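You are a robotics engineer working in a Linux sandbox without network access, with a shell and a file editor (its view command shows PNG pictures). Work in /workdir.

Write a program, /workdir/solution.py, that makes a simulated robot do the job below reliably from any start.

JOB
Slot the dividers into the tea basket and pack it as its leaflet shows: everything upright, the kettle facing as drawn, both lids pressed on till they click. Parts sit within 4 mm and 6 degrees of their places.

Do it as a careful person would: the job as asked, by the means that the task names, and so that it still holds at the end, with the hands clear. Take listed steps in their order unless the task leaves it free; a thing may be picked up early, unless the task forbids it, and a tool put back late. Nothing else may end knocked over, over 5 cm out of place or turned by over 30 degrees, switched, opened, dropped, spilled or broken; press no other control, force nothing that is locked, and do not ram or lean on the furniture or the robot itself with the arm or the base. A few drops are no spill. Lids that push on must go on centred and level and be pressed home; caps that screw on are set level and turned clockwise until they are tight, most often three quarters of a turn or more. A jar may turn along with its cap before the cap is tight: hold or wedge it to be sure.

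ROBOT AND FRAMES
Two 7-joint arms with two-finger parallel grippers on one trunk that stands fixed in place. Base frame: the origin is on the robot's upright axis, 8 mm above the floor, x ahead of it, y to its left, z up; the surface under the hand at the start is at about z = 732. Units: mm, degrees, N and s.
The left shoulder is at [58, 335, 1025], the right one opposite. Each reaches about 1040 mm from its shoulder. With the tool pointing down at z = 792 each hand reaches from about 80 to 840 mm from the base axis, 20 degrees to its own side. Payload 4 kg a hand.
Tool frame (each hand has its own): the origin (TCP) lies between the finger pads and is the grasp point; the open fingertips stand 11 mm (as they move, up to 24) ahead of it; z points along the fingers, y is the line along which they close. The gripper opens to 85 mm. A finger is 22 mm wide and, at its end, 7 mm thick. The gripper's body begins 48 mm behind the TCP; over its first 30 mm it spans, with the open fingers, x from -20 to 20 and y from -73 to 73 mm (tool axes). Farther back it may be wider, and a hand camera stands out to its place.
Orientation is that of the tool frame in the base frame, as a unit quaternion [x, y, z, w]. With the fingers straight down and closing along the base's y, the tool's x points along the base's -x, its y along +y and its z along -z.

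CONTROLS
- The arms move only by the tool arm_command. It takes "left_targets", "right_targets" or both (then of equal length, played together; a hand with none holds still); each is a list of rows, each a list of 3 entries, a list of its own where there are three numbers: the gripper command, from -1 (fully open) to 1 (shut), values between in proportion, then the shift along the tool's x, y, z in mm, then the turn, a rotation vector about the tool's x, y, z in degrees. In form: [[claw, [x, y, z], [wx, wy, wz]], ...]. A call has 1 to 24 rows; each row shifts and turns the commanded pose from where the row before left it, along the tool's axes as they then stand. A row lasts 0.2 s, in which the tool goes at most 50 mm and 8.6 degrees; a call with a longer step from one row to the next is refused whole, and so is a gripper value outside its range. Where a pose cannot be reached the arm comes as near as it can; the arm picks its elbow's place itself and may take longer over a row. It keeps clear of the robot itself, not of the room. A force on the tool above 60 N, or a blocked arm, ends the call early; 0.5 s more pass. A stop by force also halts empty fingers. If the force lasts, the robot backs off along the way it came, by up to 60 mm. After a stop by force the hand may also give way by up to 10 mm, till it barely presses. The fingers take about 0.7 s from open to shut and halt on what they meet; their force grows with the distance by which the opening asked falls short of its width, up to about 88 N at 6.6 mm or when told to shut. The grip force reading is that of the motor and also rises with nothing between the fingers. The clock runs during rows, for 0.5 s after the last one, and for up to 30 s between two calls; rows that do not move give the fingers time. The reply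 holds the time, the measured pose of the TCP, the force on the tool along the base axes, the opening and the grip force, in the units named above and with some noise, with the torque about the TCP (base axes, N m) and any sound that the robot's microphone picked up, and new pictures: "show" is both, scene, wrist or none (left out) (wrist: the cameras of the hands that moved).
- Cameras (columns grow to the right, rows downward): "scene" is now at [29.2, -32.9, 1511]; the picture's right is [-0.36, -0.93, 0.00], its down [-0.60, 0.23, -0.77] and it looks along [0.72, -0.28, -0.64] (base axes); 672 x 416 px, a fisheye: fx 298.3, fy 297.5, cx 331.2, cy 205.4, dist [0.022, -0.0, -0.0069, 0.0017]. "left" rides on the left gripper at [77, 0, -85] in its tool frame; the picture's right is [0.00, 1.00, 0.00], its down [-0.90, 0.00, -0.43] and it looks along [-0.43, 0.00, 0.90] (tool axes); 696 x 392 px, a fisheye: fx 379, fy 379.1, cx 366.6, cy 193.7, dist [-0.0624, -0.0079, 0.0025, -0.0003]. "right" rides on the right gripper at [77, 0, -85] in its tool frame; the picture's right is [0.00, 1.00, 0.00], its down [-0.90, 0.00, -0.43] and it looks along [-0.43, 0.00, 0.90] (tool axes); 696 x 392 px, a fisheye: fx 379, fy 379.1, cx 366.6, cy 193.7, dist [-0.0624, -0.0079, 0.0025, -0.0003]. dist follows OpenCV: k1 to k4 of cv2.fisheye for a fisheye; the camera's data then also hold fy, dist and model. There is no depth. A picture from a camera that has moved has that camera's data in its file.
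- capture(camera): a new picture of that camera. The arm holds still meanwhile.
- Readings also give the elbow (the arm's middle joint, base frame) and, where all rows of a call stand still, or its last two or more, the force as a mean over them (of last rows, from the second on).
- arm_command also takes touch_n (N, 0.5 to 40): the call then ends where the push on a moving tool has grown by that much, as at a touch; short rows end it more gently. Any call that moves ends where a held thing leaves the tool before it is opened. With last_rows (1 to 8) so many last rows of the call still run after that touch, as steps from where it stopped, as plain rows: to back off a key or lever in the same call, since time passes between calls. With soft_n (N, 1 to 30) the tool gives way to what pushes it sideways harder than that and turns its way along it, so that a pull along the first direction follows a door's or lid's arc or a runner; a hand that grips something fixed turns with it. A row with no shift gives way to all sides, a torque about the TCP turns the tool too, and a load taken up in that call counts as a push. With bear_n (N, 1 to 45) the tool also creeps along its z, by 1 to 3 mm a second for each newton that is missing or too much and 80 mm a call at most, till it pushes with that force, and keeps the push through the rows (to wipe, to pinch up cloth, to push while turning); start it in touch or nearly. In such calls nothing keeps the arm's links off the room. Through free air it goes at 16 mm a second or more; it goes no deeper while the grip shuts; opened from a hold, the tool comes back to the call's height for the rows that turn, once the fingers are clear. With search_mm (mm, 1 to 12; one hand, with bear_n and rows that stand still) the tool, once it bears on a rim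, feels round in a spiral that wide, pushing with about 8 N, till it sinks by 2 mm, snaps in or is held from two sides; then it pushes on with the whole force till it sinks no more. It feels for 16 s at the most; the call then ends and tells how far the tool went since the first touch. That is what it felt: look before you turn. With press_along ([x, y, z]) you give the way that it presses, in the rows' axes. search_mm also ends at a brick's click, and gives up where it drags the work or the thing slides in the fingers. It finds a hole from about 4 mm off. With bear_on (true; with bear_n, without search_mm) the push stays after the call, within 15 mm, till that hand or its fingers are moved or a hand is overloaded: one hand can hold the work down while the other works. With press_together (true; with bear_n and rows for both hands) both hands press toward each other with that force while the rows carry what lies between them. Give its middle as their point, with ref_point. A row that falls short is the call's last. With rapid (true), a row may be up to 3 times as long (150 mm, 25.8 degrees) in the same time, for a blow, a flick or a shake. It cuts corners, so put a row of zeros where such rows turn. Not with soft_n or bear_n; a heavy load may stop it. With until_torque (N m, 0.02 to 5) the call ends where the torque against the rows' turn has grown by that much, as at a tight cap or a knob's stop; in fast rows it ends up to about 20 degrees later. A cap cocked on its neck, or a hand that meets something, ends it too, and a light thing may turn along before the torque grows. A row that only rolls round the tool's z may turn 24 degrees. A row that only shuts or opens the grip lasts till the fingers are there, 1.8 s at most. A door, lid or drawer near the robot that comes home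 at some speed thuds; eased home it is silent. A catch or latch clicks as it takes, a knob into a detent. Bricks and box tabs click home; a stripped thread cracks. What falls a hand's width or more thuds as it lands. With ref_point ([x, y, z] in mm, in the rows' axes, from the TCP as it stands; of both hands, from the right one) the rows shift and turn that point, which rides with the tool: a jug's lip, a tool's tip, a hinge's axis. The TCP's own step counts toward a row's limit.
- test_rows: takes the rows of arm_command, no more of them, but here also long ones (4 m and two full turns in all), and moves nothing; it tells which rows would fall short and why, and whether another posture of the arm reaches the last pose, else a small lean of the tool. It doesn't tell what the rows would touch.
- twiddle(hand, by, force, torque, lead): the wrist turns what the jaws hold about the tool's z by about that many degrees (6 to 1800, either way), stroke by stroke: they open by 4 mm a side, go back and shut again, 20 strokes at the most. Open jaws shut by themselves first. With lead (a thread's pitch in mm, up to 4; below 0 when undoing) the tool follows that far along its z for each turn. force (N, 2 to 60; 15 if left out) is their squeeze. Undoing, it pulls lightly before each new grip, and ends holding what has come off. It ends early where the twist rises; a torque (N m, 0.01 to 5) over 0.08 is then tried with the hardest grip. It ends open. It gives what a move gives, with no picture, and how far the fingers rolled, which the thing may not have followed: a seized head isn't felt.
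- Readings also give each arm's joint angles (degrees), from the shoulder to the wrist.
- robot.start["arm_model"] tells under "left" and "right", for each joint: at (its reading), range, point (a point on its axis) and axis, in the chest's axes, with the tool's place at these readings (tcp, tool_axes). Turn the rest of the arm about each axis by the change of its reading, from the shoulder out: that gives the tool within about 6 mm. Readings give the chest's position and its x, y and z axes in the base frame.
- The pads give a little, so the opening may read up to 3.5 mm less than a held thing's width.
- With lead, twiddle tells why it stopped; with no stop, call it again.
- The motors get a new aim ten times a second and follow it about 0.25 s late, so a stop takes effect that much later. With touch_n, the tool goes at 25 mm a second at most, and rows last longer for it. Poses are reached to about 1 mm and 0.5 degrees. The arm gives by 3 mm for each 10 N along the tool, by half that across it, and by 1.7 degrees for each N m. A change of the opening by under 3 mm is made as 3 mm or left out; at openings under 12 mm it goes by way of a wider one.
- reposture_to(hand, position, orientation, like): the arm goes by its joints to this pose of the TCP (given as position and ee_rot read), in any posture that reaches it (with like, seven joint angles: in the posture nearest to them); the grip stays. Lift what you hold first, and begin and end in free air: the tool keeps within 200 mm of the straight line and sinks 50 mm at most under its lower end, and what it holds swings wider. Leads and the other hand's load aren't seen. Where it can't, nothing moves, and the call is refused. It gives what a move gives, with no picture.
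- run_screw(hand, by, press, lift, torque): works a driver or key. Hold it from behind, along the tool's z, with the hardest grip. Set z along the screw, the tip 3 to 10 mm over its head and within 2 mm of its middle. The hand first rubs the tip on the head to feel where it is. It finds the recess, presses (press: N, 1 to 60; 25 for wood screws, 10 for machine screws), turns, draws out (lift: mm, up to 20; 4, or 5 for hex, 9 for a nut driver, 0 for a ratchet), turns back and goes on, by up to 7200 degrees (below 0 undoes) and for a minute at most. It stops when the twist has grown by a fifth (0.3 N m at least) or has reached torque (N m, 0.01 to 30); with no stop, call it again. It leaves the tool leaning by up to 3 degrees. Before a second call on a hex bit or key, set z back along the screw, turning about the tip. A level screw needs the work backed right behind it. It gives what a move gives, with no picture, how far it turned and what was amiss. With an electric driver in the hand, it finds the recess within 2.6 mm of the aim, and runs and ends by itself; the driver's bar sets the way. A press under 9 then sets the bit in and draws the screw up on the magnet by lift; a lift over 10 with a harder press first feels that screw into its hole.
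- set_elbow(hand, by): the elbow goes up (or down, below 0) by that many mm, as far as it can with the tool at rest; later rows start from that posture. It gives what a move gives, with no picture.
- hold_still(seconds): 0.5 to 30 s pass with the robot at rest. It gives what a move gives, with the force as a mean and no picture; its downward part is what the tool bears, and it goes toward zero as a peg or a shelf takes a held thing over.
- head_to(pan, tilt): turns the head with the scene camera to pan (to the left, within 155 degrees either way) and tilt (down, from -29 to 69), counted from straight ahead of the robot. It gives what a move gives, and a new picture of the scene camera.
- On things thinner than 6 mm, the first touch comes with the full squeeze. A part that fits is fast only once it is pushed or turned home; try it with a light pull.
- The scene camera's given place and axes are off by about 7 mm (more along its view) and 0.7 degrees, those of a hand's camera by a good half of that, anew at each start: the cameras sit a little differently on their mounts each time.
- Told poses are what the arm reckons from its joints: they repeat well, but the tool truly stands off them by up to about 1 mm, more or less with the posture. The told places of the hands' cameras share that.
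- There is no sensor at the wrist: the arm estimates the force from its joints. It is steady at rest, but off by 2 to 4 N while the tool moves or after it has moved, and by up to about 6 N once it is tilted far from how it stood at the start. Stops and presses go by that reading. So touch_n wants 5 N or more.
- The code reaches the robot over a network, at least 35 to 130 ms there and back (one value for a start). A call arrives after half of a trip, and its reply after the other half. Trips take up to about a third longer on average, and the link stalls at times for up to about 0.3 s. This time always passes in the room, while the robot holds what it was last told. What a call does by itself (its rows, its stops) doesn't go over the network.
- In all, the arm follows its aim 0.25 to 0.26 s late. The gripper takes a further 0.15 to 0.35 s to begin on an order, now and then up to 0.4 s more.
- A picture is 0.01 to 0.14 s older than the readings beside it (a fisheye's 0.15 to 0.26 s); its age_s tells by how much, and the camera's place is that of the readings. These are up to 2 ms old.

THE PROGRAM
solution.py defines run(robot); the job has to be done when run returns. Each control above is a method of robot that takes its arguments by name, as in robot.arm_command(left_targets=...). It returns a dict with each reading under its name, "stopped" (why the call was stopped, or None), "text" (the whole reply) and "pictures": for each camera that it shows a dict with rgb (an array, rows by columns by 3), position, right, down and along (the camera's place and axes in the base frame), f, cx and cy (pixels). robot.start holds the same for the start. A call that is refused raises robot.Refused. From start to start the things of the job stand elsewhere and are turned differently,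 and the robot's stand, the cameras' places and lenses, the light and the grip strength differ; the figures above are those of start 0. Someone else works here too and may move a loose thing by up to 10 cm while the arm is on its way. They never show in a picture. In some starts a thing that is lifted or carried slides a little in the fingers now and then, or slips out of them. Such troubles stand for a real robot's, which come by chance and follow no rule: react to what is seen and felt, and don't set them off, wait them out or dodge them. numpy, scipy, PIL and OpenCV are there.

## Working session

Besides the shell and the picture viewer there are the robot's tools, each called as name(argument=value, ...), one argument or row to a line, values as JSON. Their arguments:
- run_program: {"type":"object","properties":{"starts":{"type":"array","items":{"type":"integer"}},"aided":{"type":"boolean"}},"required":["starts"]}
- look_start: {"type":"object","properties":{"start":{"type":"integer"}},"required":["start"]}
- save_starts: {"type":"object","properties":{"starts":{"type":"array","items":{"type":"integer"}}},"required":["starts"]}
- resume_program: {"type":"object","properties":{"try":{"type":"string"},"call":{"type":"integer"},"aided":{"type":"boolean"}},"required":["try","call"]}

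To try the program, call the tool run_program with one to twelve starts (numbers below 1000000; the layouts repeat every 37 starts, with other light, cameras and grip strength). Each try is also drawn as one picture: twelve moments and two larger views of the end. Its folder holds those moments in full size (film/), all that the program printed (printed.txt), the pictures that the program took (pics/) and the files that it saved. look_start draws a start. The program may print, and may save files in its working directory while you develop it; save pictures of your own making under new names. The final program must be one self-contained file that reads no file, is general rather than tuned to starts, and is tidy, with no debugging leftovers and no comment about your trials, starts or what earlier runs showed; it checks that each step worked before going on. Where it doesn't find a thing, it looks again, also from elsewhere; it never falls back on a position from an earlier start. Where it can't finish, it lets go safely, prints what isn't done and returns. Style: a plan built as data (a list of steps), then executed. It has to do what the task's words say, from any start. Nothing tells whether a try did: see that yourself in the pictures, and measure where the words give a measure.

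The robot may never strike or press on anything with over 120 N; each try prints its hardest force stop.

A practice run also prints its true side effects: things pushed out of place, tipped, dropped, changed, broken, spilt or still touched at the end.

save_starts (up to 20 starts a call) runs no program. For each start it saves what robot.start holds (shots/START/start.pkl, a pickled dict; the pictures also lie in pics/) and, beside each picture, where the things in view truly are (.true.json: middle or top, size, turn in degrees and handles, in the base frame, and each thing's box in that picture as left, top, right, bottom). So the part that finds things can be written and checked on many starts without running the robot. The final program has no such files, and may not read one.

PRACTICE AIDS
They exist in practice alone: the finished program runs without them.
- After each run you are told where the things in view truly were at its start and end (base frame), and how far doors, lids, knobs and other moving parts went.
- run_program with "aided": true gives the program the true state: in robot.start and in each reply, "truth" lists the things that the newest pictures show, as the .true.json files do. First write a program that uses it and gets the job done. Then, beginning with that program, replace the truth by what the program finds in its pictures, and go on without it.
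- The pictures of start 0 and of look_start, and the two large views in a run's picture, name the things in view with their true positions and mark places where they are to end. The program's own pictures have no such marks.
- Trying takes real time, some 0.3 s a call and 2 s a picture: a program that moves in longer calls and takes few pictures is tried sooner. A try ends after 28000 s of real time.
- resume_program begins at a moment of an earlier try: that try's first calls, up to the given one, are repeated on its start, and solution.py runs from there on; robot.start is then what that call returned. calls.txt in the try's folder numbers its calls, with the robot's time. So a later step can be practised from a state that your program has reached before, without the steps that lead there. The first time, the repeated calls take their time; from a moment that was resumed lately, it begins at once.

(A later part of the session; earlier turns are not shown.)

```bash
cd /workdir/dev; cat src/30_vision.py; cat lk.py; cat sim.py; cat all.sh
```

```text
# ---------------------------------------------------------------- pictures

Edges = namedtuple("Edges", "points pixels slopes normals gains weights tints")


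class View:
    """A fisheye picture with its camera.

    mount is that camera's error, as far as it is known; screens are bodies that stood before it.
    """

    def __init__(self, picture, mount, screens=()):
        self.told = shift(*picture["position"])
        axes = np.column_stack([picture["right"], picture["down"], picture["along"]])
        self.told[:3, :3] = Rotation.from_matrix(axes).as_matrix()
        self.mount, self.screens = mount, list(screens)
        self.focal = np.array([picture["f"], picture["fy"]])
        self.centre = np.array([picture["cx"], picture["cy"]])
        self.lens = np.r_[picture["dist"][::-1], 1]
        self.rgb = cv2.GaussianBlur(picture["rgb"].astype(np.float32), (0, 0), 0.8)
        self.slopes = [cv2.Scharr(self.rgb, cv2.CV_32F, dx, 1 - dx) / 32 for dx in (1, 0)]
        self.grain = max(np.median(np.linalg.norm(self.slopes[0], axis=2)), 0.5)
        self.responses, self.known = {}, None

    @property
    def pose(self):
        return self.told @ self.mount

    def project(self, points):
        pose = self.pose
        local = (points - pose[:3, 3]) @ pose[:3, :3]
        radius = np.hypot(local[..., 0], local[..., 1]) + 1e-9
        angle = np.minimum(np.arctan2(radius, local[..., 2]), 1.5)
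        scale = angle * np.polyval(self.lens, angle ** 2) / radius
        return self.centre + self.focal * local[..., :2] * scale[..., None]

    def covers(self, pixels, border=3):
        size = np.array(self.rgb.shape[1::-1])
        inside = ((pixels > border) & (pixels < size - 1 - border)).all(-1)
        return inside & (np.linalg.norm((pixels - self.centre) / self.focal, axis=-1) < 0.93)

    def sees(self, points, others):
        """Which points lie in the picture with none of the others in front of them."""
        seen = self.covers(self.project(points))
        eye = self.pose[:3, 3]
        sights = unit(points - eye)
        for other in others:
            to_middle = middle(other) - eye
            off_line = to_middle @ to_middle - (sights @ to_middle) ** 2
            near = np.flatnonzero(seen & (off_line < (other.shape.radius + 3) ** 2))
            if len(near):
                back = inv(other.pose)
                seen[near] = ~other.shape.hides(apply(back, points[near]), apply(back, eye), 1.5)
        return seen

    def edges_of(self, body, others=(), most=1000):
        """The body's visible edge samples, with normals that point out of it."""
        pose = body.pose
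        eye = apply(inv(pose), self.pose[:3, 3])
        shape = body.shape.seen_from(eye)
        index, outline = shape.showing(eye)
        stride = len(index) // most + 1
        index, outline = index[::stride], outline[::stride]
        points = apply(pose, shape.points[index])
        seen = self.sees(points, others)
        index, outline, points = index[seen], outline[seen], points[seen]
        pixels, *moved = self.project(points + 0.1 * np.eye(4, 3, -1)[:, None])
        slopes = (np.stack(moved, 2) - pixels[..., None]) / 0.1
        way = (slopes @ (shape.ways[index] @ pose[:3, :3].T)[..., None])[..., 0]
        normals = unit(way[:, ::-1] * [1, -1])
        gains = (normals[:, None] @ slopes)[:, 0]
        outward = np.sign(np.sum(gains * ((shape.left[index] + shape.right[index]) @ pose[:3, :3].T), 1))[:, None]
        weights = stride * shape.lengths[index, 0] * np.linalg.norm(way, axis=1) / np.where(outline, 6, 12)
        return Edges(points, pixels, slopes, normals * outward, gains * outward, weights,
                     shape.tints[index] * outline[:, None])

    def contrast(self, dx, dy, nx, ny, tints):
        """The colour's slope along a normal, and how much that looks like the edge of a thing with this tint."""
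        change = nx * dx + ny * dy
        across = np.sqrt(dot(change, change)) + 1e-6
        aligned = (across ** 2 / (dot(dx, dx) + dot(dy, dy) + 1e-6)) ** 4
        tinted = np.clip(1 - 5 * dot(change, tints) / across, 0.3, 1)
        return across, np.clip((across - 1.5 * self.grain) / (across + 2.5 * self.grain), 0, 1) * aligned * tinted

    def peaks(self, edges, reach, count=5):
        """Offsets and strengths of the picture's edges across each sample."""
        steps = np.arange(-np.ceil(reach) - 1, np.ceil(reach) + 1.1, 0.75)
        line = edges.pixels[:, None] + steps[:, None] * edges.normals[:, None]
        across, strength = self.contrast(*(sample(slope, line) for slope in self.slopes),
                                         *edges.normals.T.astype(np.float32)[..., None, None], edges.tints[:, None])
        before, here, after = across[:, :-2], across[:, 1:-1], across[:, 2:]
        strength = strength[:, 1:-1] * ((here > before) & (here >= after) & self.covers(line[:, 1:-1], 2))
        offset = steps[1:-1] + 0.375 * np.clip((after - before) / (2 * here - before - after + 1e-6), -1, 1)
        best = np.argsort(-strength + 1e-3 * np.abs(offset), 1)[:, :count]
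        return np.take_along_axis(offset, best, 1), np.take_along_axis(strength, best, 1)

    def response(self, tint):
        """For 16 normals, half-size maps of clean edges nearby that suit the tint."""
        if tint not in self.responses:
            dx, dy = (slope[::2, ::2].copy() for slope in self.slopes)
            maps = [self.contrast(dx, dy, float(np.cos(a)), float(np.sin(a)), np.float32(tint))[1]
                    for a in np.arange(16) * np.pi / 8]
            maps = np.array([cv2.GaussianBlur(cv2.dilate(m, None), (0, 0), 0.7) for m in maps])
            crossing = np.maximum(np.roll(maps, 4, 0), np.roll(maps, -4, 0))
            self.responses[tint] = (100 * (maps - 0.4 * crossing)).astype(np.int8)
        return self.responses[tint]

    def blot_out(self, bodies):
        """Mark the half-size pixels that these bodies and the screens account for."""
        grid = 2 * np.indices(self.rgb[::2, ::2, 0].shape)[::-1].transpose(1, 2, 0)
        known = np.uint8(~self.covers(grid))
        for body in [*self.screens, *bodies]:
            for cloud in body.shape.clouds.values():
                outline = cv2.convexHull(np.int32(self.project(apply(body.pose, cloud)) / 2 + 0.5))
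                cv2.fillConvexPoly(known, outline, 1)
        self.known = cv2.dilate(known, None, iterations=2) > 0


def dot(a, b):
    return np.einsum("...i,...i", a, b)


def sample(image, pixels):
    return cv2.remap(image, pixels.astype(np.float32), None, cv2.INTER_LINEAR)


# ---------------------------------------------------------------- fitting

Clues = namedtuple("Clues", "jacobian offsets strengths weights scales")


def scan(body, views, reach):
    """Shift a body level by up to reach to where edges not yet accounted for match it best: score and pose."""
    steps = np.arange(-reach, reach + 1, 4, dtype=np.float32)
    shifts = np.stack(np.meshgrid(steps, steps)).reshape(2, -1)
    total, weight = np.zeros(shifts.shape[1]), 20
    for view in views:
        if not view.covers(view.project(middle(body)), -30):
            continue
        edges = view.edges_of(body, most=70)
        pixels = edges.pixels[..., None].astype(np.float32) + edges.slopes[..., :2].astype(np.float32) @ shifts
        rows, columns = view.known.shape
        x, y = (np.clip((pixels[:, i] / 2 + 0.5).astype(np.int32), 0, n - 1) for i, n in enumerate((columns, rows)))
        at = y * columns + x
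        way = np.int32(np.round(np.arctan2(*edges.normals.T[::-1]) * 8 / np.pi)) % 16
        found = np.empty(at.shape, np.int8)
        for tint in set(map(tuple, edges.tints)):
            these = (edges.tints == tint).all(1)
            found[these] = view.response(tint).take(at[these] + way[these, None] * rows * columns)
        total += edges.weights @ np.where(view.known.take(at), 0.15, found / 100)
        weight += edges.weights.sum()
    return total.max() / weight, shift(*shifts[:, total.argmax()]) @ body.pose


def gather(body, view, reach, others):
    """Edges near a body's outline, and how the outline moves with the body and with the camera."""
    edges = view.edges_of(body, others)
    points, gains = edges.points, edges.gains
    if len(points) < 3:
        return None
    scales = np.linalg.norm(gains, axis=1)
    offsets, strengths = view.peaks(edges, max(reach * np.median(scales), 3))
    axes, eye = view.pose[:3, :3], view.pose[:3, 3]
    jacobian = np.hstack([gains, np.radians(np.cross(points - middle(body), gains)),
                          -gains @ axes, -np.radians(np.cross(points - eye, gains)) @ axes])
    return Clues(jacobian, offsets, strengths, edges.weights, scales)


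def joined(clues):
    clues = [c for c in clues if c is not None]
    return Clues(*(np.concatenate(column) for column in zip(*clues))) if clues else None


def agreement(clues, changes, blur):
    """For each change of the unknowns: how well each sample meets an edge, and how far off that is."""
    width = np.hypot(blur * clues.scales, 0.8).astype(np.float32)
    misses = clues.offsets.astype(np.float32) - (changes @ clues.jacobian.T).astype(np.float32)[..., None]
    merits = clues.strengths.astype(np.float32) * np.exp(-0.5 * (misses / width[:, None]) ** 2)
    best = merits.argmax(2)[..., None]
    return np.take_along_axis(merits, best, 2)[..., 0], np.take_along_axis(misses, best, 2)[..., 0], width


def solve(clues, spread, reach, tries, known):
    """The change of the unknowns that lays the outlines on edges.

    spread is each unknown's likely size, and known the change that it has had already.
    """
    changes = np.random.default_rng(0).normal(size=(tries, len(spread))) * spread * 0.7
    changes[0] = 0
    for blur in np.geomspace(reach / 3, min(reach / 3, 0.15), 5):
        for _ in range(2):
            merits, misses, width = agreement(clues, changes, blur)
            pull = (merits * clues.weights / width ** 2)[:, None] * clues.jacobian.T
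            gram = pull @ clues.jacobian + np.diag(spread ** -2.0)
            push = pull @ misses[..., None] - ((changes + known) / spread ** 2)[..., None]
            changes = changes + np.linalg.solve(gram, push)[..., 0]
        merit = agreement(clues, changes, blur)[0] @ clues.weights - 0.5 * np.sum(((changes + known) / spread) ** 2, 1)
        changes = changes[np.argsort(-merit)[:max(len(changes) // 2, 1)]]
    return changes[0]


def match(body, views, others=()):
    """The share of the body's visible outline that lies on edges."""
    clues = joined(gather(body, view, 1.5, [*view.screens, *others]) for view in views)
    if clues is None:
        return 0.0
    return agreement(clues, np.zeros((1, 12)), 0.3)[0][0] @ clues.weights / (clues.weights.sum() + 3)


def exposure(body, views, others):
    """How much of the body's outline the pictures would show."""
    return sum(view.edges_of(body, [*view.screens, *others]).weights.sum() for view in views)


def colours(points, views, others):
    """What the three nearest views show at these points."""
    views = sorted(views, key=lambda view: np.linalg.norm(view.pose[:3, 3] - points[0]))
    seen = [(view, points[view.sees(points, [*view.screens, *others])]) for view in views]
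    found = [sample(view.rgb, view.project(at)[None])[0] for view, at in seen if len(at) > len(points) / 4]
    return np.vstack([np.empty((0, 3)), *found[:3]]) + 4


def hue(body, lowest, views, others):
    """Logarithms of the red and the blue over the green of a body, from a height on it upward."""
    points = body.shape.cloud[body.shape.cloud[:, 2] >= lowest]
    rgb = colours(apply(body.pose, 0.8 * points + 0.2 * points.mean(0)), views, others)
    return np.median(np.log(rgb[:, ::2] / rgb[:, 1:2]), 0) if len(rgb) else np.full(2, np.inf)


def fit(body, views, spread, others=(), axes=np.eye(4), reaches=(8, 3, 1.5)):
    """Fit a body to pictures; returns its match and pose.

    spread holds the likely shifts and turns along and about the axes.
    """
    free = np.flatnonzero(spread)
    basis = np.kron(np.eye(2), axes[:3, :3])[:, free]
    spread, known, tries = np.array(spread, float)[free], np.zeros(len(free)), 24
    for reach in reaches:
        clues = joined(gather(body, view, reach, [*view.screens, *others]) for view in views)
        if clues is None:
            break
        clues = clues._replace(jacobian=clues.jacobian[:, :6] @ basis)
        change = solve(clues, spread, reach, tries if reach > 2 else 1, known)
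        known, tries = known + change, max(tries // 4, 1)
        body = Body(body.shape, nudged(body.pose, basis @ change, middle(body)))
    return match(body, views, others), body.pose


def calibrate(mount, body, views, others):
    """Correct a hand camera's mount, which the views share, by a body that they show and by the pads.

    Returns the body's pose.
    """
    spread, known = np.array([12, 12, 8, 1e-3, 1e-3, 2, 4, 4, 4, 0.5, 0.5, 0.5]), np.zeros(12)
    only_camera = np.repeat([0, 1], 6)
    for reach, tries, shown in ((12, 48, ()), (4, 6, ()), (14, 32, views), (6, 8, views), (3, 1, views), (1.5, 1, views)):
        own = joined(gather(Body(pads(view.gap), view.screens[0].pose), view, reach, ()) for view in views)
        clues = joined([own._replace(jacobian=own.jacobian * only_camera),
                        *(gather(body, view, reach, [*view.screens, *others]) for view in shown)])
        change = solve(clues, spread, reach, tries, known)
        known += change
        body = Body(body.shape, nudged(body.pose, change[:6], middle(body)))
        mount[:] = mount @ shift(*change[6:9]) @ turn(*change[9:])
    return body.pose


"""lk.py run kind idx... : overlay of the believed pose of the nearest part of that kind"""
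from dbg import *
setup(globals())
def load(r):
    D=pickle.load(open('/workdir/runs/'+r+'/log.pkl','rb')); return D
def view(D,i):
    e=D['log'][i]; return mkview(e,D['mounts'][e['hand']].copy())
def truth(D,i,kind): return [t for t in D['log'][i]['truth'] or [] if NAMES.get(t['name'])==kind]
def believed(D,i,kind):
    e=D['log'][i]; c=[(n,p,h) for n,p,h in e['parts'] if n==kind]
    return min(c,key=lambda x:np.linalg.norm(x[1][:3,3]-e['tool'][:3,3]))[1]
class FakeRobot:
    Refused=RuntimeError
    def __init__(s,start): s.start=pickle.load(open('/workdir/shots/%d/start.pkl'%(55 if start%37==18 else start%37),'rb'))
def rebuild(D,i,start,parts=None):
    e=D['log'][i]; room=Room(); H={n:Hand(FakeRobot(start),n,room) for n in('left','right')}; room.parts=[]
    for h in H.values():
        h.pose=e['tool'] if h.name==e['hand'] else h.home; P=h.arm.postures(h.pose)
        h.angles=e['angles'] if 'angles' in e and h.name==e['hand'] else P[np.argmax(np.minimum(h.margin(P) if room.parts else h.arm.slack(P),5))]
        h.at_rest=h.arm.skeleton(h.arm.postures(h.home)[:1])[0]
    h=H[e['hand']]; h.gap=e['gap']
    for n,p,held in parts or e['parts']: room.add(KINDS[n],p,h if held else None)
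    return room,h
def explain(h,goal,n=14):
    room=h.room; cloud=h.cloud(); gaps=lambda poses: room.gaps(swept(poses,cloud),[h.load])
    e=gaps([h.pose,goal]); wanted=np.minimum(.7*e,e-4)
    print(h.name,ps(h.pose),h.angles.round(),'margin',h.margin(h.angles[None]),'->',ps(goal),[(round(s,1),p.round()) for s,p in h.postures(goal)][:2])
    hang=max(-(cloud@p[2,:3]).min() for p in(h.pose,goal)); R=list(h.routes(goal,room.skyline(h.pose[:3,3],goal[:3,3])+hang+25))
    for stops in R[::len(R)//n+1]:
        t=h.arm.track(stops); g=gaps(h.arm.forward(t)[0])
        print(' ',len(stops),['%s %.0f<%.0f'%(p.kind.name,x,w) for p,x,w in zip(room.parts,g,wanted) if x<w],h.arm.slack(t).min().round(),room.arm_room(h,t).min().round())
if __name__=='__main__':
    D=load(sys.argv[1]); kind=sys.argv[2]; ims=[]
    for i in map(int,sys.argv[3:]):
        v=view(D,i); p=believed(D,i,kind); b=Body(KINDS[kind].shape,p); c=middle(b)
        t=min(truth(D,i,kind),key=lambda t:np.linalg.norm(t['centre']-c),default=None)
        print(i,ps(p),c.round(1),t and (t['centre'],t['yaw'],t['tilt']))
        ims.append(label(overlay(v,[b],others=v.screens,size=440),str(i)))
    cv2.imwrite('/workdir/v/a.png',montage(ims,3,1))
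"""offline kinematic run of the Packer on truth layouts: sim.py [-m seed] starts..."""
from dbg import *
setup(globals())
import traceback
def layout(start):
    T=[]
    for f in glob.glob('/workdir/shots/%d/pics/*.true.json'%start):
        d=json.load(open(f)); d=d if isinstance(d,list) else d.get('things',d)
        for t in d:
            if t['name'] in NAMES and not any(t['name']==u['name'] and np.linalg.norm(np.subtract(t['centre'],u['centre']))<5 for u in T): T.append(dict(t,kind=NAMES[t['name']]))
    return T
class Sim:
    class Refused(Exception): pass
    def __init__(s,start):
        s.start=pickle.load(open('/workdir/shots/%d/start.pkl'%start,'rb')); s.st={k:v for k,v in s.start.items() if k not in('pictures','arm_model')}; s.calls=s.rows=s.repost=0; s.room=999
    def bind(s,hands):
        s.H={h.name:h for h in hands}; s.cmd={h.name:h.pose for h in hands}
    def put(s,n,ang):
        h=s.H[n]; p=h.arm.forward(ang[None])[0][0]; s.st[n+'_joint angles']=ang; s.st[n+'_position']=p[:3,3]; s.st[n+'_ee_rot']=Rotation.from_matrix(p[:3,:3]).as_quat()
    def arm_command(s,touch_n=None,**k):
        s.calls+=1
        for key,rows in k.items():
            n=key[:-8]; h=s.H[n]; ang=np.array(s.st[n+'_joint angles'])
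            for c,d,w in rows:
                if np.linalg.norm(d)>50 or np.linalg.norm(w)>8.6: raise s.Refused('long row %.0f %.1f'%(np.linalg.norm(d),np.linalg.norm(w)))
            for c,d,w in rows:
                s.rows+=1; s.cmd[n]=s.cmd[n]@shift(*d)@turn(*w); s.st[n+'_finger_gap']=42.5*(1-c)
                if np.any(d) or np.any(w) or s.calls<4: ang=np.clip(h.arm.approach(ang[None],s.cmd[n],3)[0][0],*h.arm.limits.T)
            s.put(n,ang)
        return s.st
    def reposture_to(s,hand,position,orientation,like):
        s.repost+=1; s.put(hand,np.array(like)); return s.st
def poses_from(T,rng):
    k=[t for t in T if t['kind']=='basket'][0]; b=([t for t in T if t['kind']=='board']+[dict(centre=apply(shift(*k['centre'])@turn(z=k['yaw']),np.array([-15,-35,-33.5])),yaw=k['yaw'])])[0]; board=shift(*b['centre'])@shift(z=5)@turn(z=b['yaw']); z0=board[2,3]; L=[]; wall=595
    for t in T:
        k=KINDS[t['kind']]; c=np.array(t['centre'],float); u,v,_=apply(inv(board),c)
        if k is BOARD: continue
        if k is LEAFLET: p=shift(*c[:2],z0-10)@turn(z=t['yaw'])@shift(y=-96)
        elif k is STAND: p=shift(*c[:2],z0)@turn(z=t['yaw']+90)
        elif t['tilt']<3: p=laid(k.shape,turn(z=t['yaw']),np.r_[c[:2],t['foot_top_z'][0] if k is not BASKET else z0])
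        else:
            out=b['yaw']+(0 if u-430>abs(v)-160 else 90*np.sign(v))
            if t['tilt']>50:
                a=min((t['yaw']+90*i for i in range(4)),key=lambda a:abs((a-out+180)%360-180)) if t['tilt']>70 else out
                p=turn(z=a)@turn(y=t['tilt'])@turn(z=90*(k is TISSUES))
            else: p=turn(z=out)@turn(y=t['tilt'])@turn(z=t['yaw']-out)
            p=laid(k.shape,p,np.r_[c[:2],z0-10])
            wall=max(wall,apply(inv(board)@p,k.shape.corners)[:,0].max()+25)
        L.append((k,p))
    if not any(k is LEAFLET for k,p in L): L.append((LEAFLET,board@shift(165,235,-10)))
    if not any(k is STAND for k,p in L): L.append((STAND,board@shift(-362)@turn(z=90)))
    return board,wall,L
def simulate(start,seed=None,verbose=False):
    rng=np.random.default_rng(seed); board,wall,L=poses_from(layout(start),rng); R=Sim(start); P=Packer(R); R.bind(P.hands); room=P.room; S=P.surveyor; ev=[]
    def overview():
        p=dict(L); b=room.add(BASKET,p[BASKET]); room.add(BASKET_FLOOR,b.pose,b); bd=room.add(BOARD,board); room.add(TABLE,board,bd); room.add(LEAFLET,p[LEAFLET],bd); room.one(WALL).set(board@shift(wall),bd)
    def calibrate(hand):
        v=[hand.look_at(middle(room.one(BASKET)),280,y*hand.side) for y in (180,90,10)]
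        if not all(v): ev.append('CAL%d'%sum(map(bool,v)))
        return []
    def take_stock(views):
        if room.of(CUP): return
        if len(views)<8: ev.append('VIEWS%d'%len(views))
        for k,p in L:
            if k not in(BASKET,LEAFLET): room.add(k,p)
        for p in room.of(*PACKED):
            if tilt(p.pose)>1:
                n=len(S.look_round(middle(p),230))
                if n<3: ev.append('round%d'%n)
        if seed is not None:
            for p in rng.choice(np.array([p for p in room.of(*PACKED,BASKET,BASKET) if p.kind not in DIVIDERS and tilt(p.pose)<1]),3,replace=False):
                for _ in range(50):
                    a=rng.uniform(0,6.3); d=rng.uniform(40,100); q=shift(d*np.cos(a),d*np.sin(a))@p.pose; pts=apply(q,p.shape.cloud); uv=apply(inv(board),pts)
                    if room.gaps(pts,[p,*room.of(*SUPPORTS)]).min()>8 and (np.abs(uv[:,:2]).max(0)<(445,175)).all(): p.set(q); break
    S.overview=overview; S.calibrate=calibrate; S.take_stock=take_stock; S.find_furniture=lambda *a:None; S.review=lambda v:None
    pick,rec,adv=P.pick,P.recover,P.advance
    def pick2(m):
        if verbose: print(m.part.kind.name,m.hand.name,'%.1f'%m.cost,ps(m.part.pose@m.grasp.pose),ps(m.goal@m.grasp.pose))
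        if verbose and m.part.kind in DIVIDERS and difference(m.goal,m.part.pose)[0]<1: why(P,[s for s in PLAN if not P.done(s,NEAT)][0]); os._exit(0)
        if m.cost>9 or tilt(m.part.pose)>35: ev.append('%s:%s%.0f%s'%(m.part.kind.name[:8],m.hand.name[0],m.cost,'L'*int(tilt(m.goal)>35)+'U'*int(tilt(m.goal)<35<tilt(m.part.pose))))
        pick(m)
    def adv2(st):
        try: adv(st)
        except Trouble as e:
            ev.append('!!%s: %s'%(st.kind.name,e))
            if verbose: print(e); why(P,st); os._exit(0)
            if sum(x[:2]=='!!' for x in ev)>1: raise KeyboardInterrupt
            raise
    P.pick=pick2; P.advance=adv2; t0=time.time(); globals()['PK']=P
    try: P.work(PLAN); P.let_go()
    except Trouble as e: ev.append('FAIL %s'%e)
    except KeyboardInterrupt: ev.append('FAIL')
    print(start,'t%.0f rows%d rep%d'%(time.time()-t0,R.rows,R.repost),*ev,[k.name for k in room.missing()] or '',flush=True)
Hand.look=lambda s:True; Hand.grips=property(lambda s:True); Hand.press=lambda s:setattr(s,'clicked',True)
refit=lambda *a,**k:True; fit=lambda b,*a,**k:(1,b.pose); match=lambda b,*a,**k:1-difference(b.pose,PK.room.one(BASKET).pose)[1]/360
def explain(h,goal,n=14):
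    room=h.room; cloud=h.cloud(); gaps=lambda poses: room.gaps(swept(poses,cloud),[h.load])
    e=gaps([h.pose,goal]); wanted=np.minimum(.7*e,e-4)
    print(h.name,ps(h.pose),h.angles.round(),'margin',h.margin(h.angles[None]),'->',ps(goal),[(round(s,1),p.round()) for s,p in h.postures(goal)][:2])
    hang=max(-(cloud@p[2,:3]).min() for p in(h.pose,goal)); R=list(h.routes(goal,room.skyline(h.pose[:3,3],goal[:3,3])+hang+25))
    for stops in R[::len(R)//n+1]:
        t=h.arm.track(stops); g=gaps(h.arm.forward(t)[0])
        print(' ',len(stops),['%s %.0f<%.0f'%(p.kind.name,x,w) for p,x,w in zip(room.parts,g,wanted) if x<w],h.arm.slack(t).min().round(),room.arm_room(h,t).min().round())
def why(P,st):
    room=P.room; part=[p for p in room.of(st.kind) if p.carrier is None or p.carrier.kind is BOARD][0]; g=P.goal(st); print('part',ps(part.pose),'goal',ps(g),[ps(h.home) for h in room.hands]); n=0
    for hold in (part.kind.side_grasps if part.fallen else part.kind.top_grasps):
        t=np.array([efforts(room,part,part.pose@s@hold.pose,hold.width) for s in alike(part.kind)]).min(0); l=np.array([efforts(room,part,g@s@hold.pose,hold.width) for s in alike(part.kind)]).min(0)
        print(hold.pose[:3,3].round(),round(180-tilt(hold.pose)),'take',t,'%.1f'%min(tightness(room,part,part.pose@s@hold.pose,hold.width) for s in alike(part.kind)),'leave',l,'%.1f'%min(tightness(room,part,g@s@hold.pose,hold.width) for s in alike(part.kind)),flush=True)
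_travel=Hand.travel
def travel2(s,goal):
    try: _travel(s,goal)
    except Trouble:
        if '-v' in sys.argv: print('basket',ps(s.room.one(BASKET).pose),'wall',ps(s.room.one(WALL).pose),[ps(h.home) for h in s.room.hands]); explain(s,goal,4); os._exit(0)
        raise
Hand.travel=travel2
if __name__=='__main__':
    a=sys.argv[1:]; seed=None; vb='-v' in a; a=[x for x in a if x!='-v']
    if a[0]=='-m': seed=int(a[1]); a=a[2:]
    for s in a: simulate(int(s),seed and seed*100+int(s),vb)
#!/bin/bash
export OMP_NUM_THREADS=1 OPENBLAS_NUM_THREADS=1
python sim.py "$@" 0 1 2 3 4 5 6 7 8 9 10 11 12 13 14 15 16 17 55 > o1.txt 2>&1 &
python sim.py "$@" $(seq 19 36) > o2.txt 2>&1; wait; cat o1.txt o2.txt | cut -c1-230
```

```bash
cd /workdir/dev; ls ../runs | tail -12; cat ../runs/019*/printed.txt ../runs/020*/printed.txt 2>/dev/null | cut -c1-160 | head -50; grep -h '  !' ../runs/01[678]*/long.txt | cut -d' ' -f2- | sort | uniq -c | cut -c1-200; sed -n 60,125p src/20_shape.py
```

```text
016_start5
017_start0
017_start15
017_start2
017_start5
018_start0
018_start15
018_start27
018_start3
018_start5
018_start8
019_start0
44>44.0/0.0,44.0/0.2 40>40.0/0.1,40.0/0.1 44>44.0/0.4,44.0/0.1 40.5>40.0/0.4,40.0/0.1 44>44.0/0.0,44.0/0.1 41>41.1/0.0,41.1/0.0 36>35.9/0.4,35.9/0.1 35>35.9/0.1
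30>30.0/0.1,30.0/0.0 29>29.2/0.0,28.9/0.3 28.5>29.2/0.1,28.9/0.2 28>28.1/0.6,28.1/0.1 28>28.1/0.5,28.1/0.0 27.5>28.1/0.0,28.1/0.0 27.5>28.1/0.2,28.1/0.0 27>27.8
     11    ! None snap
      1    ! stopped in row 1 (right hand): the arm was blocked; the commanded pose is now the measured one snap
      1    ! stopped in row 1 (right hand): the held thing left the tool; the commanded pose is now the measured one crack
      2    ! stopped in row 2 (left hand): the force on the tool changed by as much as was asked; the commanded pose now lies on the row's line, as far along as the tool got snap
      2    ! stopped in row 2 (right hand): the held thing left the tool; the commanded pose is now the measured one None
        spread.append(np.column_stack([a, b - a, count - b]) @ corners / count)
    points = np.vstack([points, *spread])
    return points[np.unique(np.floor(points / 7), axis=0, return_index=True)[1]]


def planes_around(points):
    """Rows (normal, offset) of a convex solid that encloses the points."""
    normals = ConvexHull(points).equations[:, :3]
    normals = normals[np.unique(np.round(normals * 3.6) + 0.0, axis=0, return_index=True)[1]]
    normals = np.vstack([normals, np.eye(3), -np.eye(3)])
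    return np.column_stack([normals, -(points @ normals.T).max(0)])


def convex_edges(skin, spacing):
    """Samples on a skin's convex edges: point, way, two face normals, length."""
    rings = skin.rings
    onward = np.roll(rings, -1, 1)
    faces = unit(np.cross(onward[1:] - rings[:-1], rings[1:] - onward[:-1]))
    ends = faces[[0, -1]]
    if skin.solid:
        ends[:] = (unit(np.cross(rings[[0, -1]], onward[[0, -1]]).sum(1)) * [[-1], [1]])[:, None]
    capped = np.concatenate([ends[:1], faces, ends[1:]])
    pairs = [(rings, rings[:-1]), (onward, rings[1:]),
             (capped[1:], np.roll(faces, 1, 1)), (capped[:-1], faces)]
    start, end, left, right = (np.vstack([a.reshape(-1, 3), b.reshape(-1, 3)]) for a, b in pairs)
    keep = np.sum(np.cross(left, right) * (end - start), 1) > 1e-6
    start, end, left, right = start[keep], end[keep], left[keep], right[keep]
    length = np.linalg.norm(end - start, axis=1)
    count = np.ceil(length / spacing).astype(int)
    edge = np.repeat(np.arange(len(count)), count)
    share = (np.concatenate([np.arange(n) for n in count]) + 0.5) / count[edge]
    return np.column_stack([start[edge] + share[:, None] * (end - start)[edge], unit(end - start)[edge],
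                            left[edge], right[edge], (length / count)[edge]])


class Shape:
    """Edges that show in pictures, and convex hulls that hide things and must not be hit.

    A skin is drawn over rings of points. A solid one is closed at both ends and has a hull;
    its tint is the way in RGB in which its colour differs from what is usually behind it.
    aside is the shape that shows instead when it is seen from the side.
    """

    def __init__(self, skins, solids=(), clear=False, spacing=3.0, aside=None):
        edges = [convex_edges(skin, spacing) for skin in skins]
        self.owners = np.repeat(np.arange(len(skins)), [len(e) for e in edges])
        self.points, self.ways, self.left, self.right, self.lengths = np.split(np.vstack(edges), [3, 6, 9, 12], 1)
        self.sharp = np.sum(self.left * self.right, 1) < 0.7
        self.tints = unit(np.array([skin.tint for skin in skins], np.float32))[self.owners]
        self.clear, self.aside = clear, aside
        self.solids = dict([(i, skin.rings.reshape(-1, 3)) for i, skin in enumerate(skins) if skin.solid]
                           + [(i, rings.reshape(-1, 3)) for i, rings in enumerate(solids, len(skins))])
        self.hulls = {owner: planes_around(points) for owner, points in self.solids.items()}
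        self.corners = np.vstack(list(self.solids.values()))
        self.middle = (self.corners.min(0) + self.corners.max(0)) / 2
        self.radius = np.linalg.norm(self.corners - self.middle, axis=1).max()

    def clouds(self):
        return {owner: surface(points) for owner, points in self.solids.items()}

    def cloud(self):
        return np.vstack(list(self.clouds.values()))

    def seen_from(self, eye):
```

```bash
cd /workdir/dev; sed -n 2p ../runs/019_start0/printed.txt | cut -c150-900; cat x_grip.py; sed -n 1,20p src/20_shape.py; sed -n 125,162p src/20_shape.py; grep -h -B3 -A3 'left the tool' ../runs/01[78]*/long.txt | cut -c1-150 | head -40; grep -h -A6 'pick.*' ../runs/018_start{3,15,27}/long.txt | grep -B3 -A3 'tissue' | grep -E 'gap' | head
```

```text
0.0 27>27.8/3.1,27.8/3.1 27>27.8/1.6,27.8/2.1 26.5>27.8/4.6,27.8/4.7 26.5>27.4/6.7,27.4/6.8 26>27.4/7.4,27.4/7.4 26>26.6/7.3,26.6/6.9 25.5>26.6/7.1,26.6/7.1 25.5>26.6/7.7,26.6/7.5 25>23.7/25.3,25.2/0.0crack 24.5>24.1/0.5,24.1/0.1 


def run(robot):
    def g(w,n=2):
        c=1-w/42.5; r=robot.arm_command(right_targets=[[c,[0,0,0],[0,0,0]]]); a=(r['right_finger_gap'],r['right_finger_force'],r.get('heard'))
        if n: r=robot.arm_command(right_targets=[[c,[0,0,0],[0,0,0]]]*n)
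        return '%s>%s/%s,%s/%s%s'%(w,*a[:2],r['right_finger_gap'],r['right_finger_force'],a[2] or r.get('heard') or '')
    print(*[g(w) for w in (44,40,44,40.5,44,41,36,35,34,33,32,36)])
    for w in (30,29,28.5,28,28,27.5,27.5,27,27,26.5,26.5,26,26,25.5,25.5,25,24.5):
        g(36,0); print(g(w),end=' ')
# ---------------------------------------------------------------- shapes

Skin = namedtuple("Skin", "rings tint solid", defaults=[(0, 0, 0), True])
Body = namedtuple("Body", "shape pose")


def circle(radius, z, count=48):
    angle = np.linspace(0, 2 * np.pi, count, endpoint=False)
    return np.stack([radius * np.cos(angle), radius * np.sin(angle), np.full(count, z)], 1)


def rounded(half_x, half_y, radius, z, count=6):
    """A rectangle with round corners."""
    corners = []
    for quarter, (sx, sy) in enumerate([(1, 1), (-1, 1), (-1, -1), (1, -1)]):
        angle = (quarter + np.linspace(0, 1, count)) * np.pi / 2
        corners.append(np.stack([sx * (half_x - radius) + radius * np.cos(angle),
                                 sy * (half_y - radius) + radius * np.sin(angle), np.full(count, z)], 1))
    return np.vstack(corners)

    def seen_from(self, eye):
        return self.aside if self.aside and unit(eye - self.middle)[2] < 0.55 else self

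    def showing(self, eye):
        """The edge samples that show from a point in the shape's frame, and which are on an outline."""
        sight = eye - self.points
        left, right = np.sum(sight * self.left, 1) > 0, np.sum(sight * self.right, 1) > 0
        index = np.flatnonzero((left != right) | self.sharp & left)
        if not self.clear:
            index = index[~self.hides(self.points[index], eye, -0.7, self.owners[index])]
        return index, (left != right)[index]

    def hides(self, points, eye, grow, owners=-1):
        hidden = np.zeros(len(points), bool)
        for owner, planes in self.hulls.items():
            at_point = points @ planes[:, :3].T + planes[:, 3] - grow
            at_eye = planes[:, :3] @ eye + planes[:, 3] - grow
            crossing = at_point / (at_point - at_eye + 1e-12)
            enter = np.where(at_point > 0, crossing, 0).max(1)
            leave = np.where(at_eye > 0, crossing, 1).min(1)
            hidden |= (enter < leave) & ~((at_point > 0) & (at_eye > 0)).any(1) & (owners != owner)
        return hidden

    def distance(self, points):
        """A lower bound of each point's distance from the hulls; below zero inside."""
        return np.min([(points @ planes[:, :3].T + planes[:, 3]).max(-1) for planes in self.hulls.values()], 0)


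def middle(body):
    return apply(body.pose, body.shape.middle)


def heights(body):
    """The body's lowest and highest z."""
    z = apply(body.pose, body.shape.corners)[:, 2]
    return z.min(), z.max()


c423 STEP tissue pack t996
c423  pick right cost 3.6 (442.7 -130.1 738.7 y-20.6 t13.1) tool (424.8 -133.0 816.5 y-20.6 t166.9) -> (588.0 -137.0 825.2 y-79.6 t180.0)
c427    refit tissue pack [73] True m0.58 d0.7/0.4 
c435    ! stopped in row 1 (right hand): the held thing left the tool; the commanded pose is now the measured one crack
c436 TROUBLE pick the fingers missed the tissue pack
c436 RECOVER
c452    refit basket [75, 76, 77] True m0.73 d0.8/0.1 
--
c392 STEP tissue pack t928
c392  pick right cost 8.0 (370.0 -480.7 766.8 y128.7 t90.0) tool (407.9 -450.3 781.6 y38.7 t155.0) -> (421.9 -524.8 801.5 y-126.8 t115.0)
c399    refit tissue pack [65] True m0.65 d1.3/0.0 (330.1 -90.6 13.9 y-134.5 t90.0)
c409    ! stopped in row 2 (right hand): the held thing left the tool; the commanded pose is now the measured one None
c410    gap 49.9 grip 6
c416    look 67 load m0.72 gap 49.9 grip 7 SLID [-2.3 -0.3  2.9] [ 0.1 -0.7 -0. ]
c422    look 68 load m0.67 gap 49.9 grip 7
--
c429    slide stop [ 0.2 -0.1 21.3] [ 1. -1.  2.]
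c441    ! None snap
c442    pressed True [ 3. -1.  4.]
c443    ! stopped in row 2 (right hand): the held thing left the tool; the commanded pose is now the measured one None
c443    slide stop [-0.2 -0.5 -2.2] [ 2.  0. -1.]
c443 STEP tissue pack t1030
c443  pick right cost 1.9 (463.1 56.9 741.0 y-71.7 t0.0) tool (463.1 56.9 820.9 y108.3 t180.0) -> (593.1 -98.8 824.9 y104.3 t180.0)
c355    look 61 load m0.51 gap 56.2 grip 26 SLID [-0.8 -0.1  0.1] [ 0.5 -1.6 -0.7]
c385    gap 51.5 grip 12
c390    look 65 load m0.68 gap 51.5 grip 12 SLID [-1.2 -0.3  1.3] [0.2 0.4 0.3]
c416    gap 51.5 grip 12
c420    look 70 load m0.68 gap 51.5 grip 12 SLID [-0.8 -0.2 -1.3] [0.2 0.1 0.2]
c448    gap 27.7 grip 13
c453    look 75 load m0.49 gap 27.7 grip 13
c349    look 58 load m0.43 gap 55.9 grip 47
c376    gap 50.7 grip 18
c381    look 62 load m0.75 gap 50.7 grip 19 SLID [-0.7 -0.1  1.2] [0.2 0.2 0.4]
```

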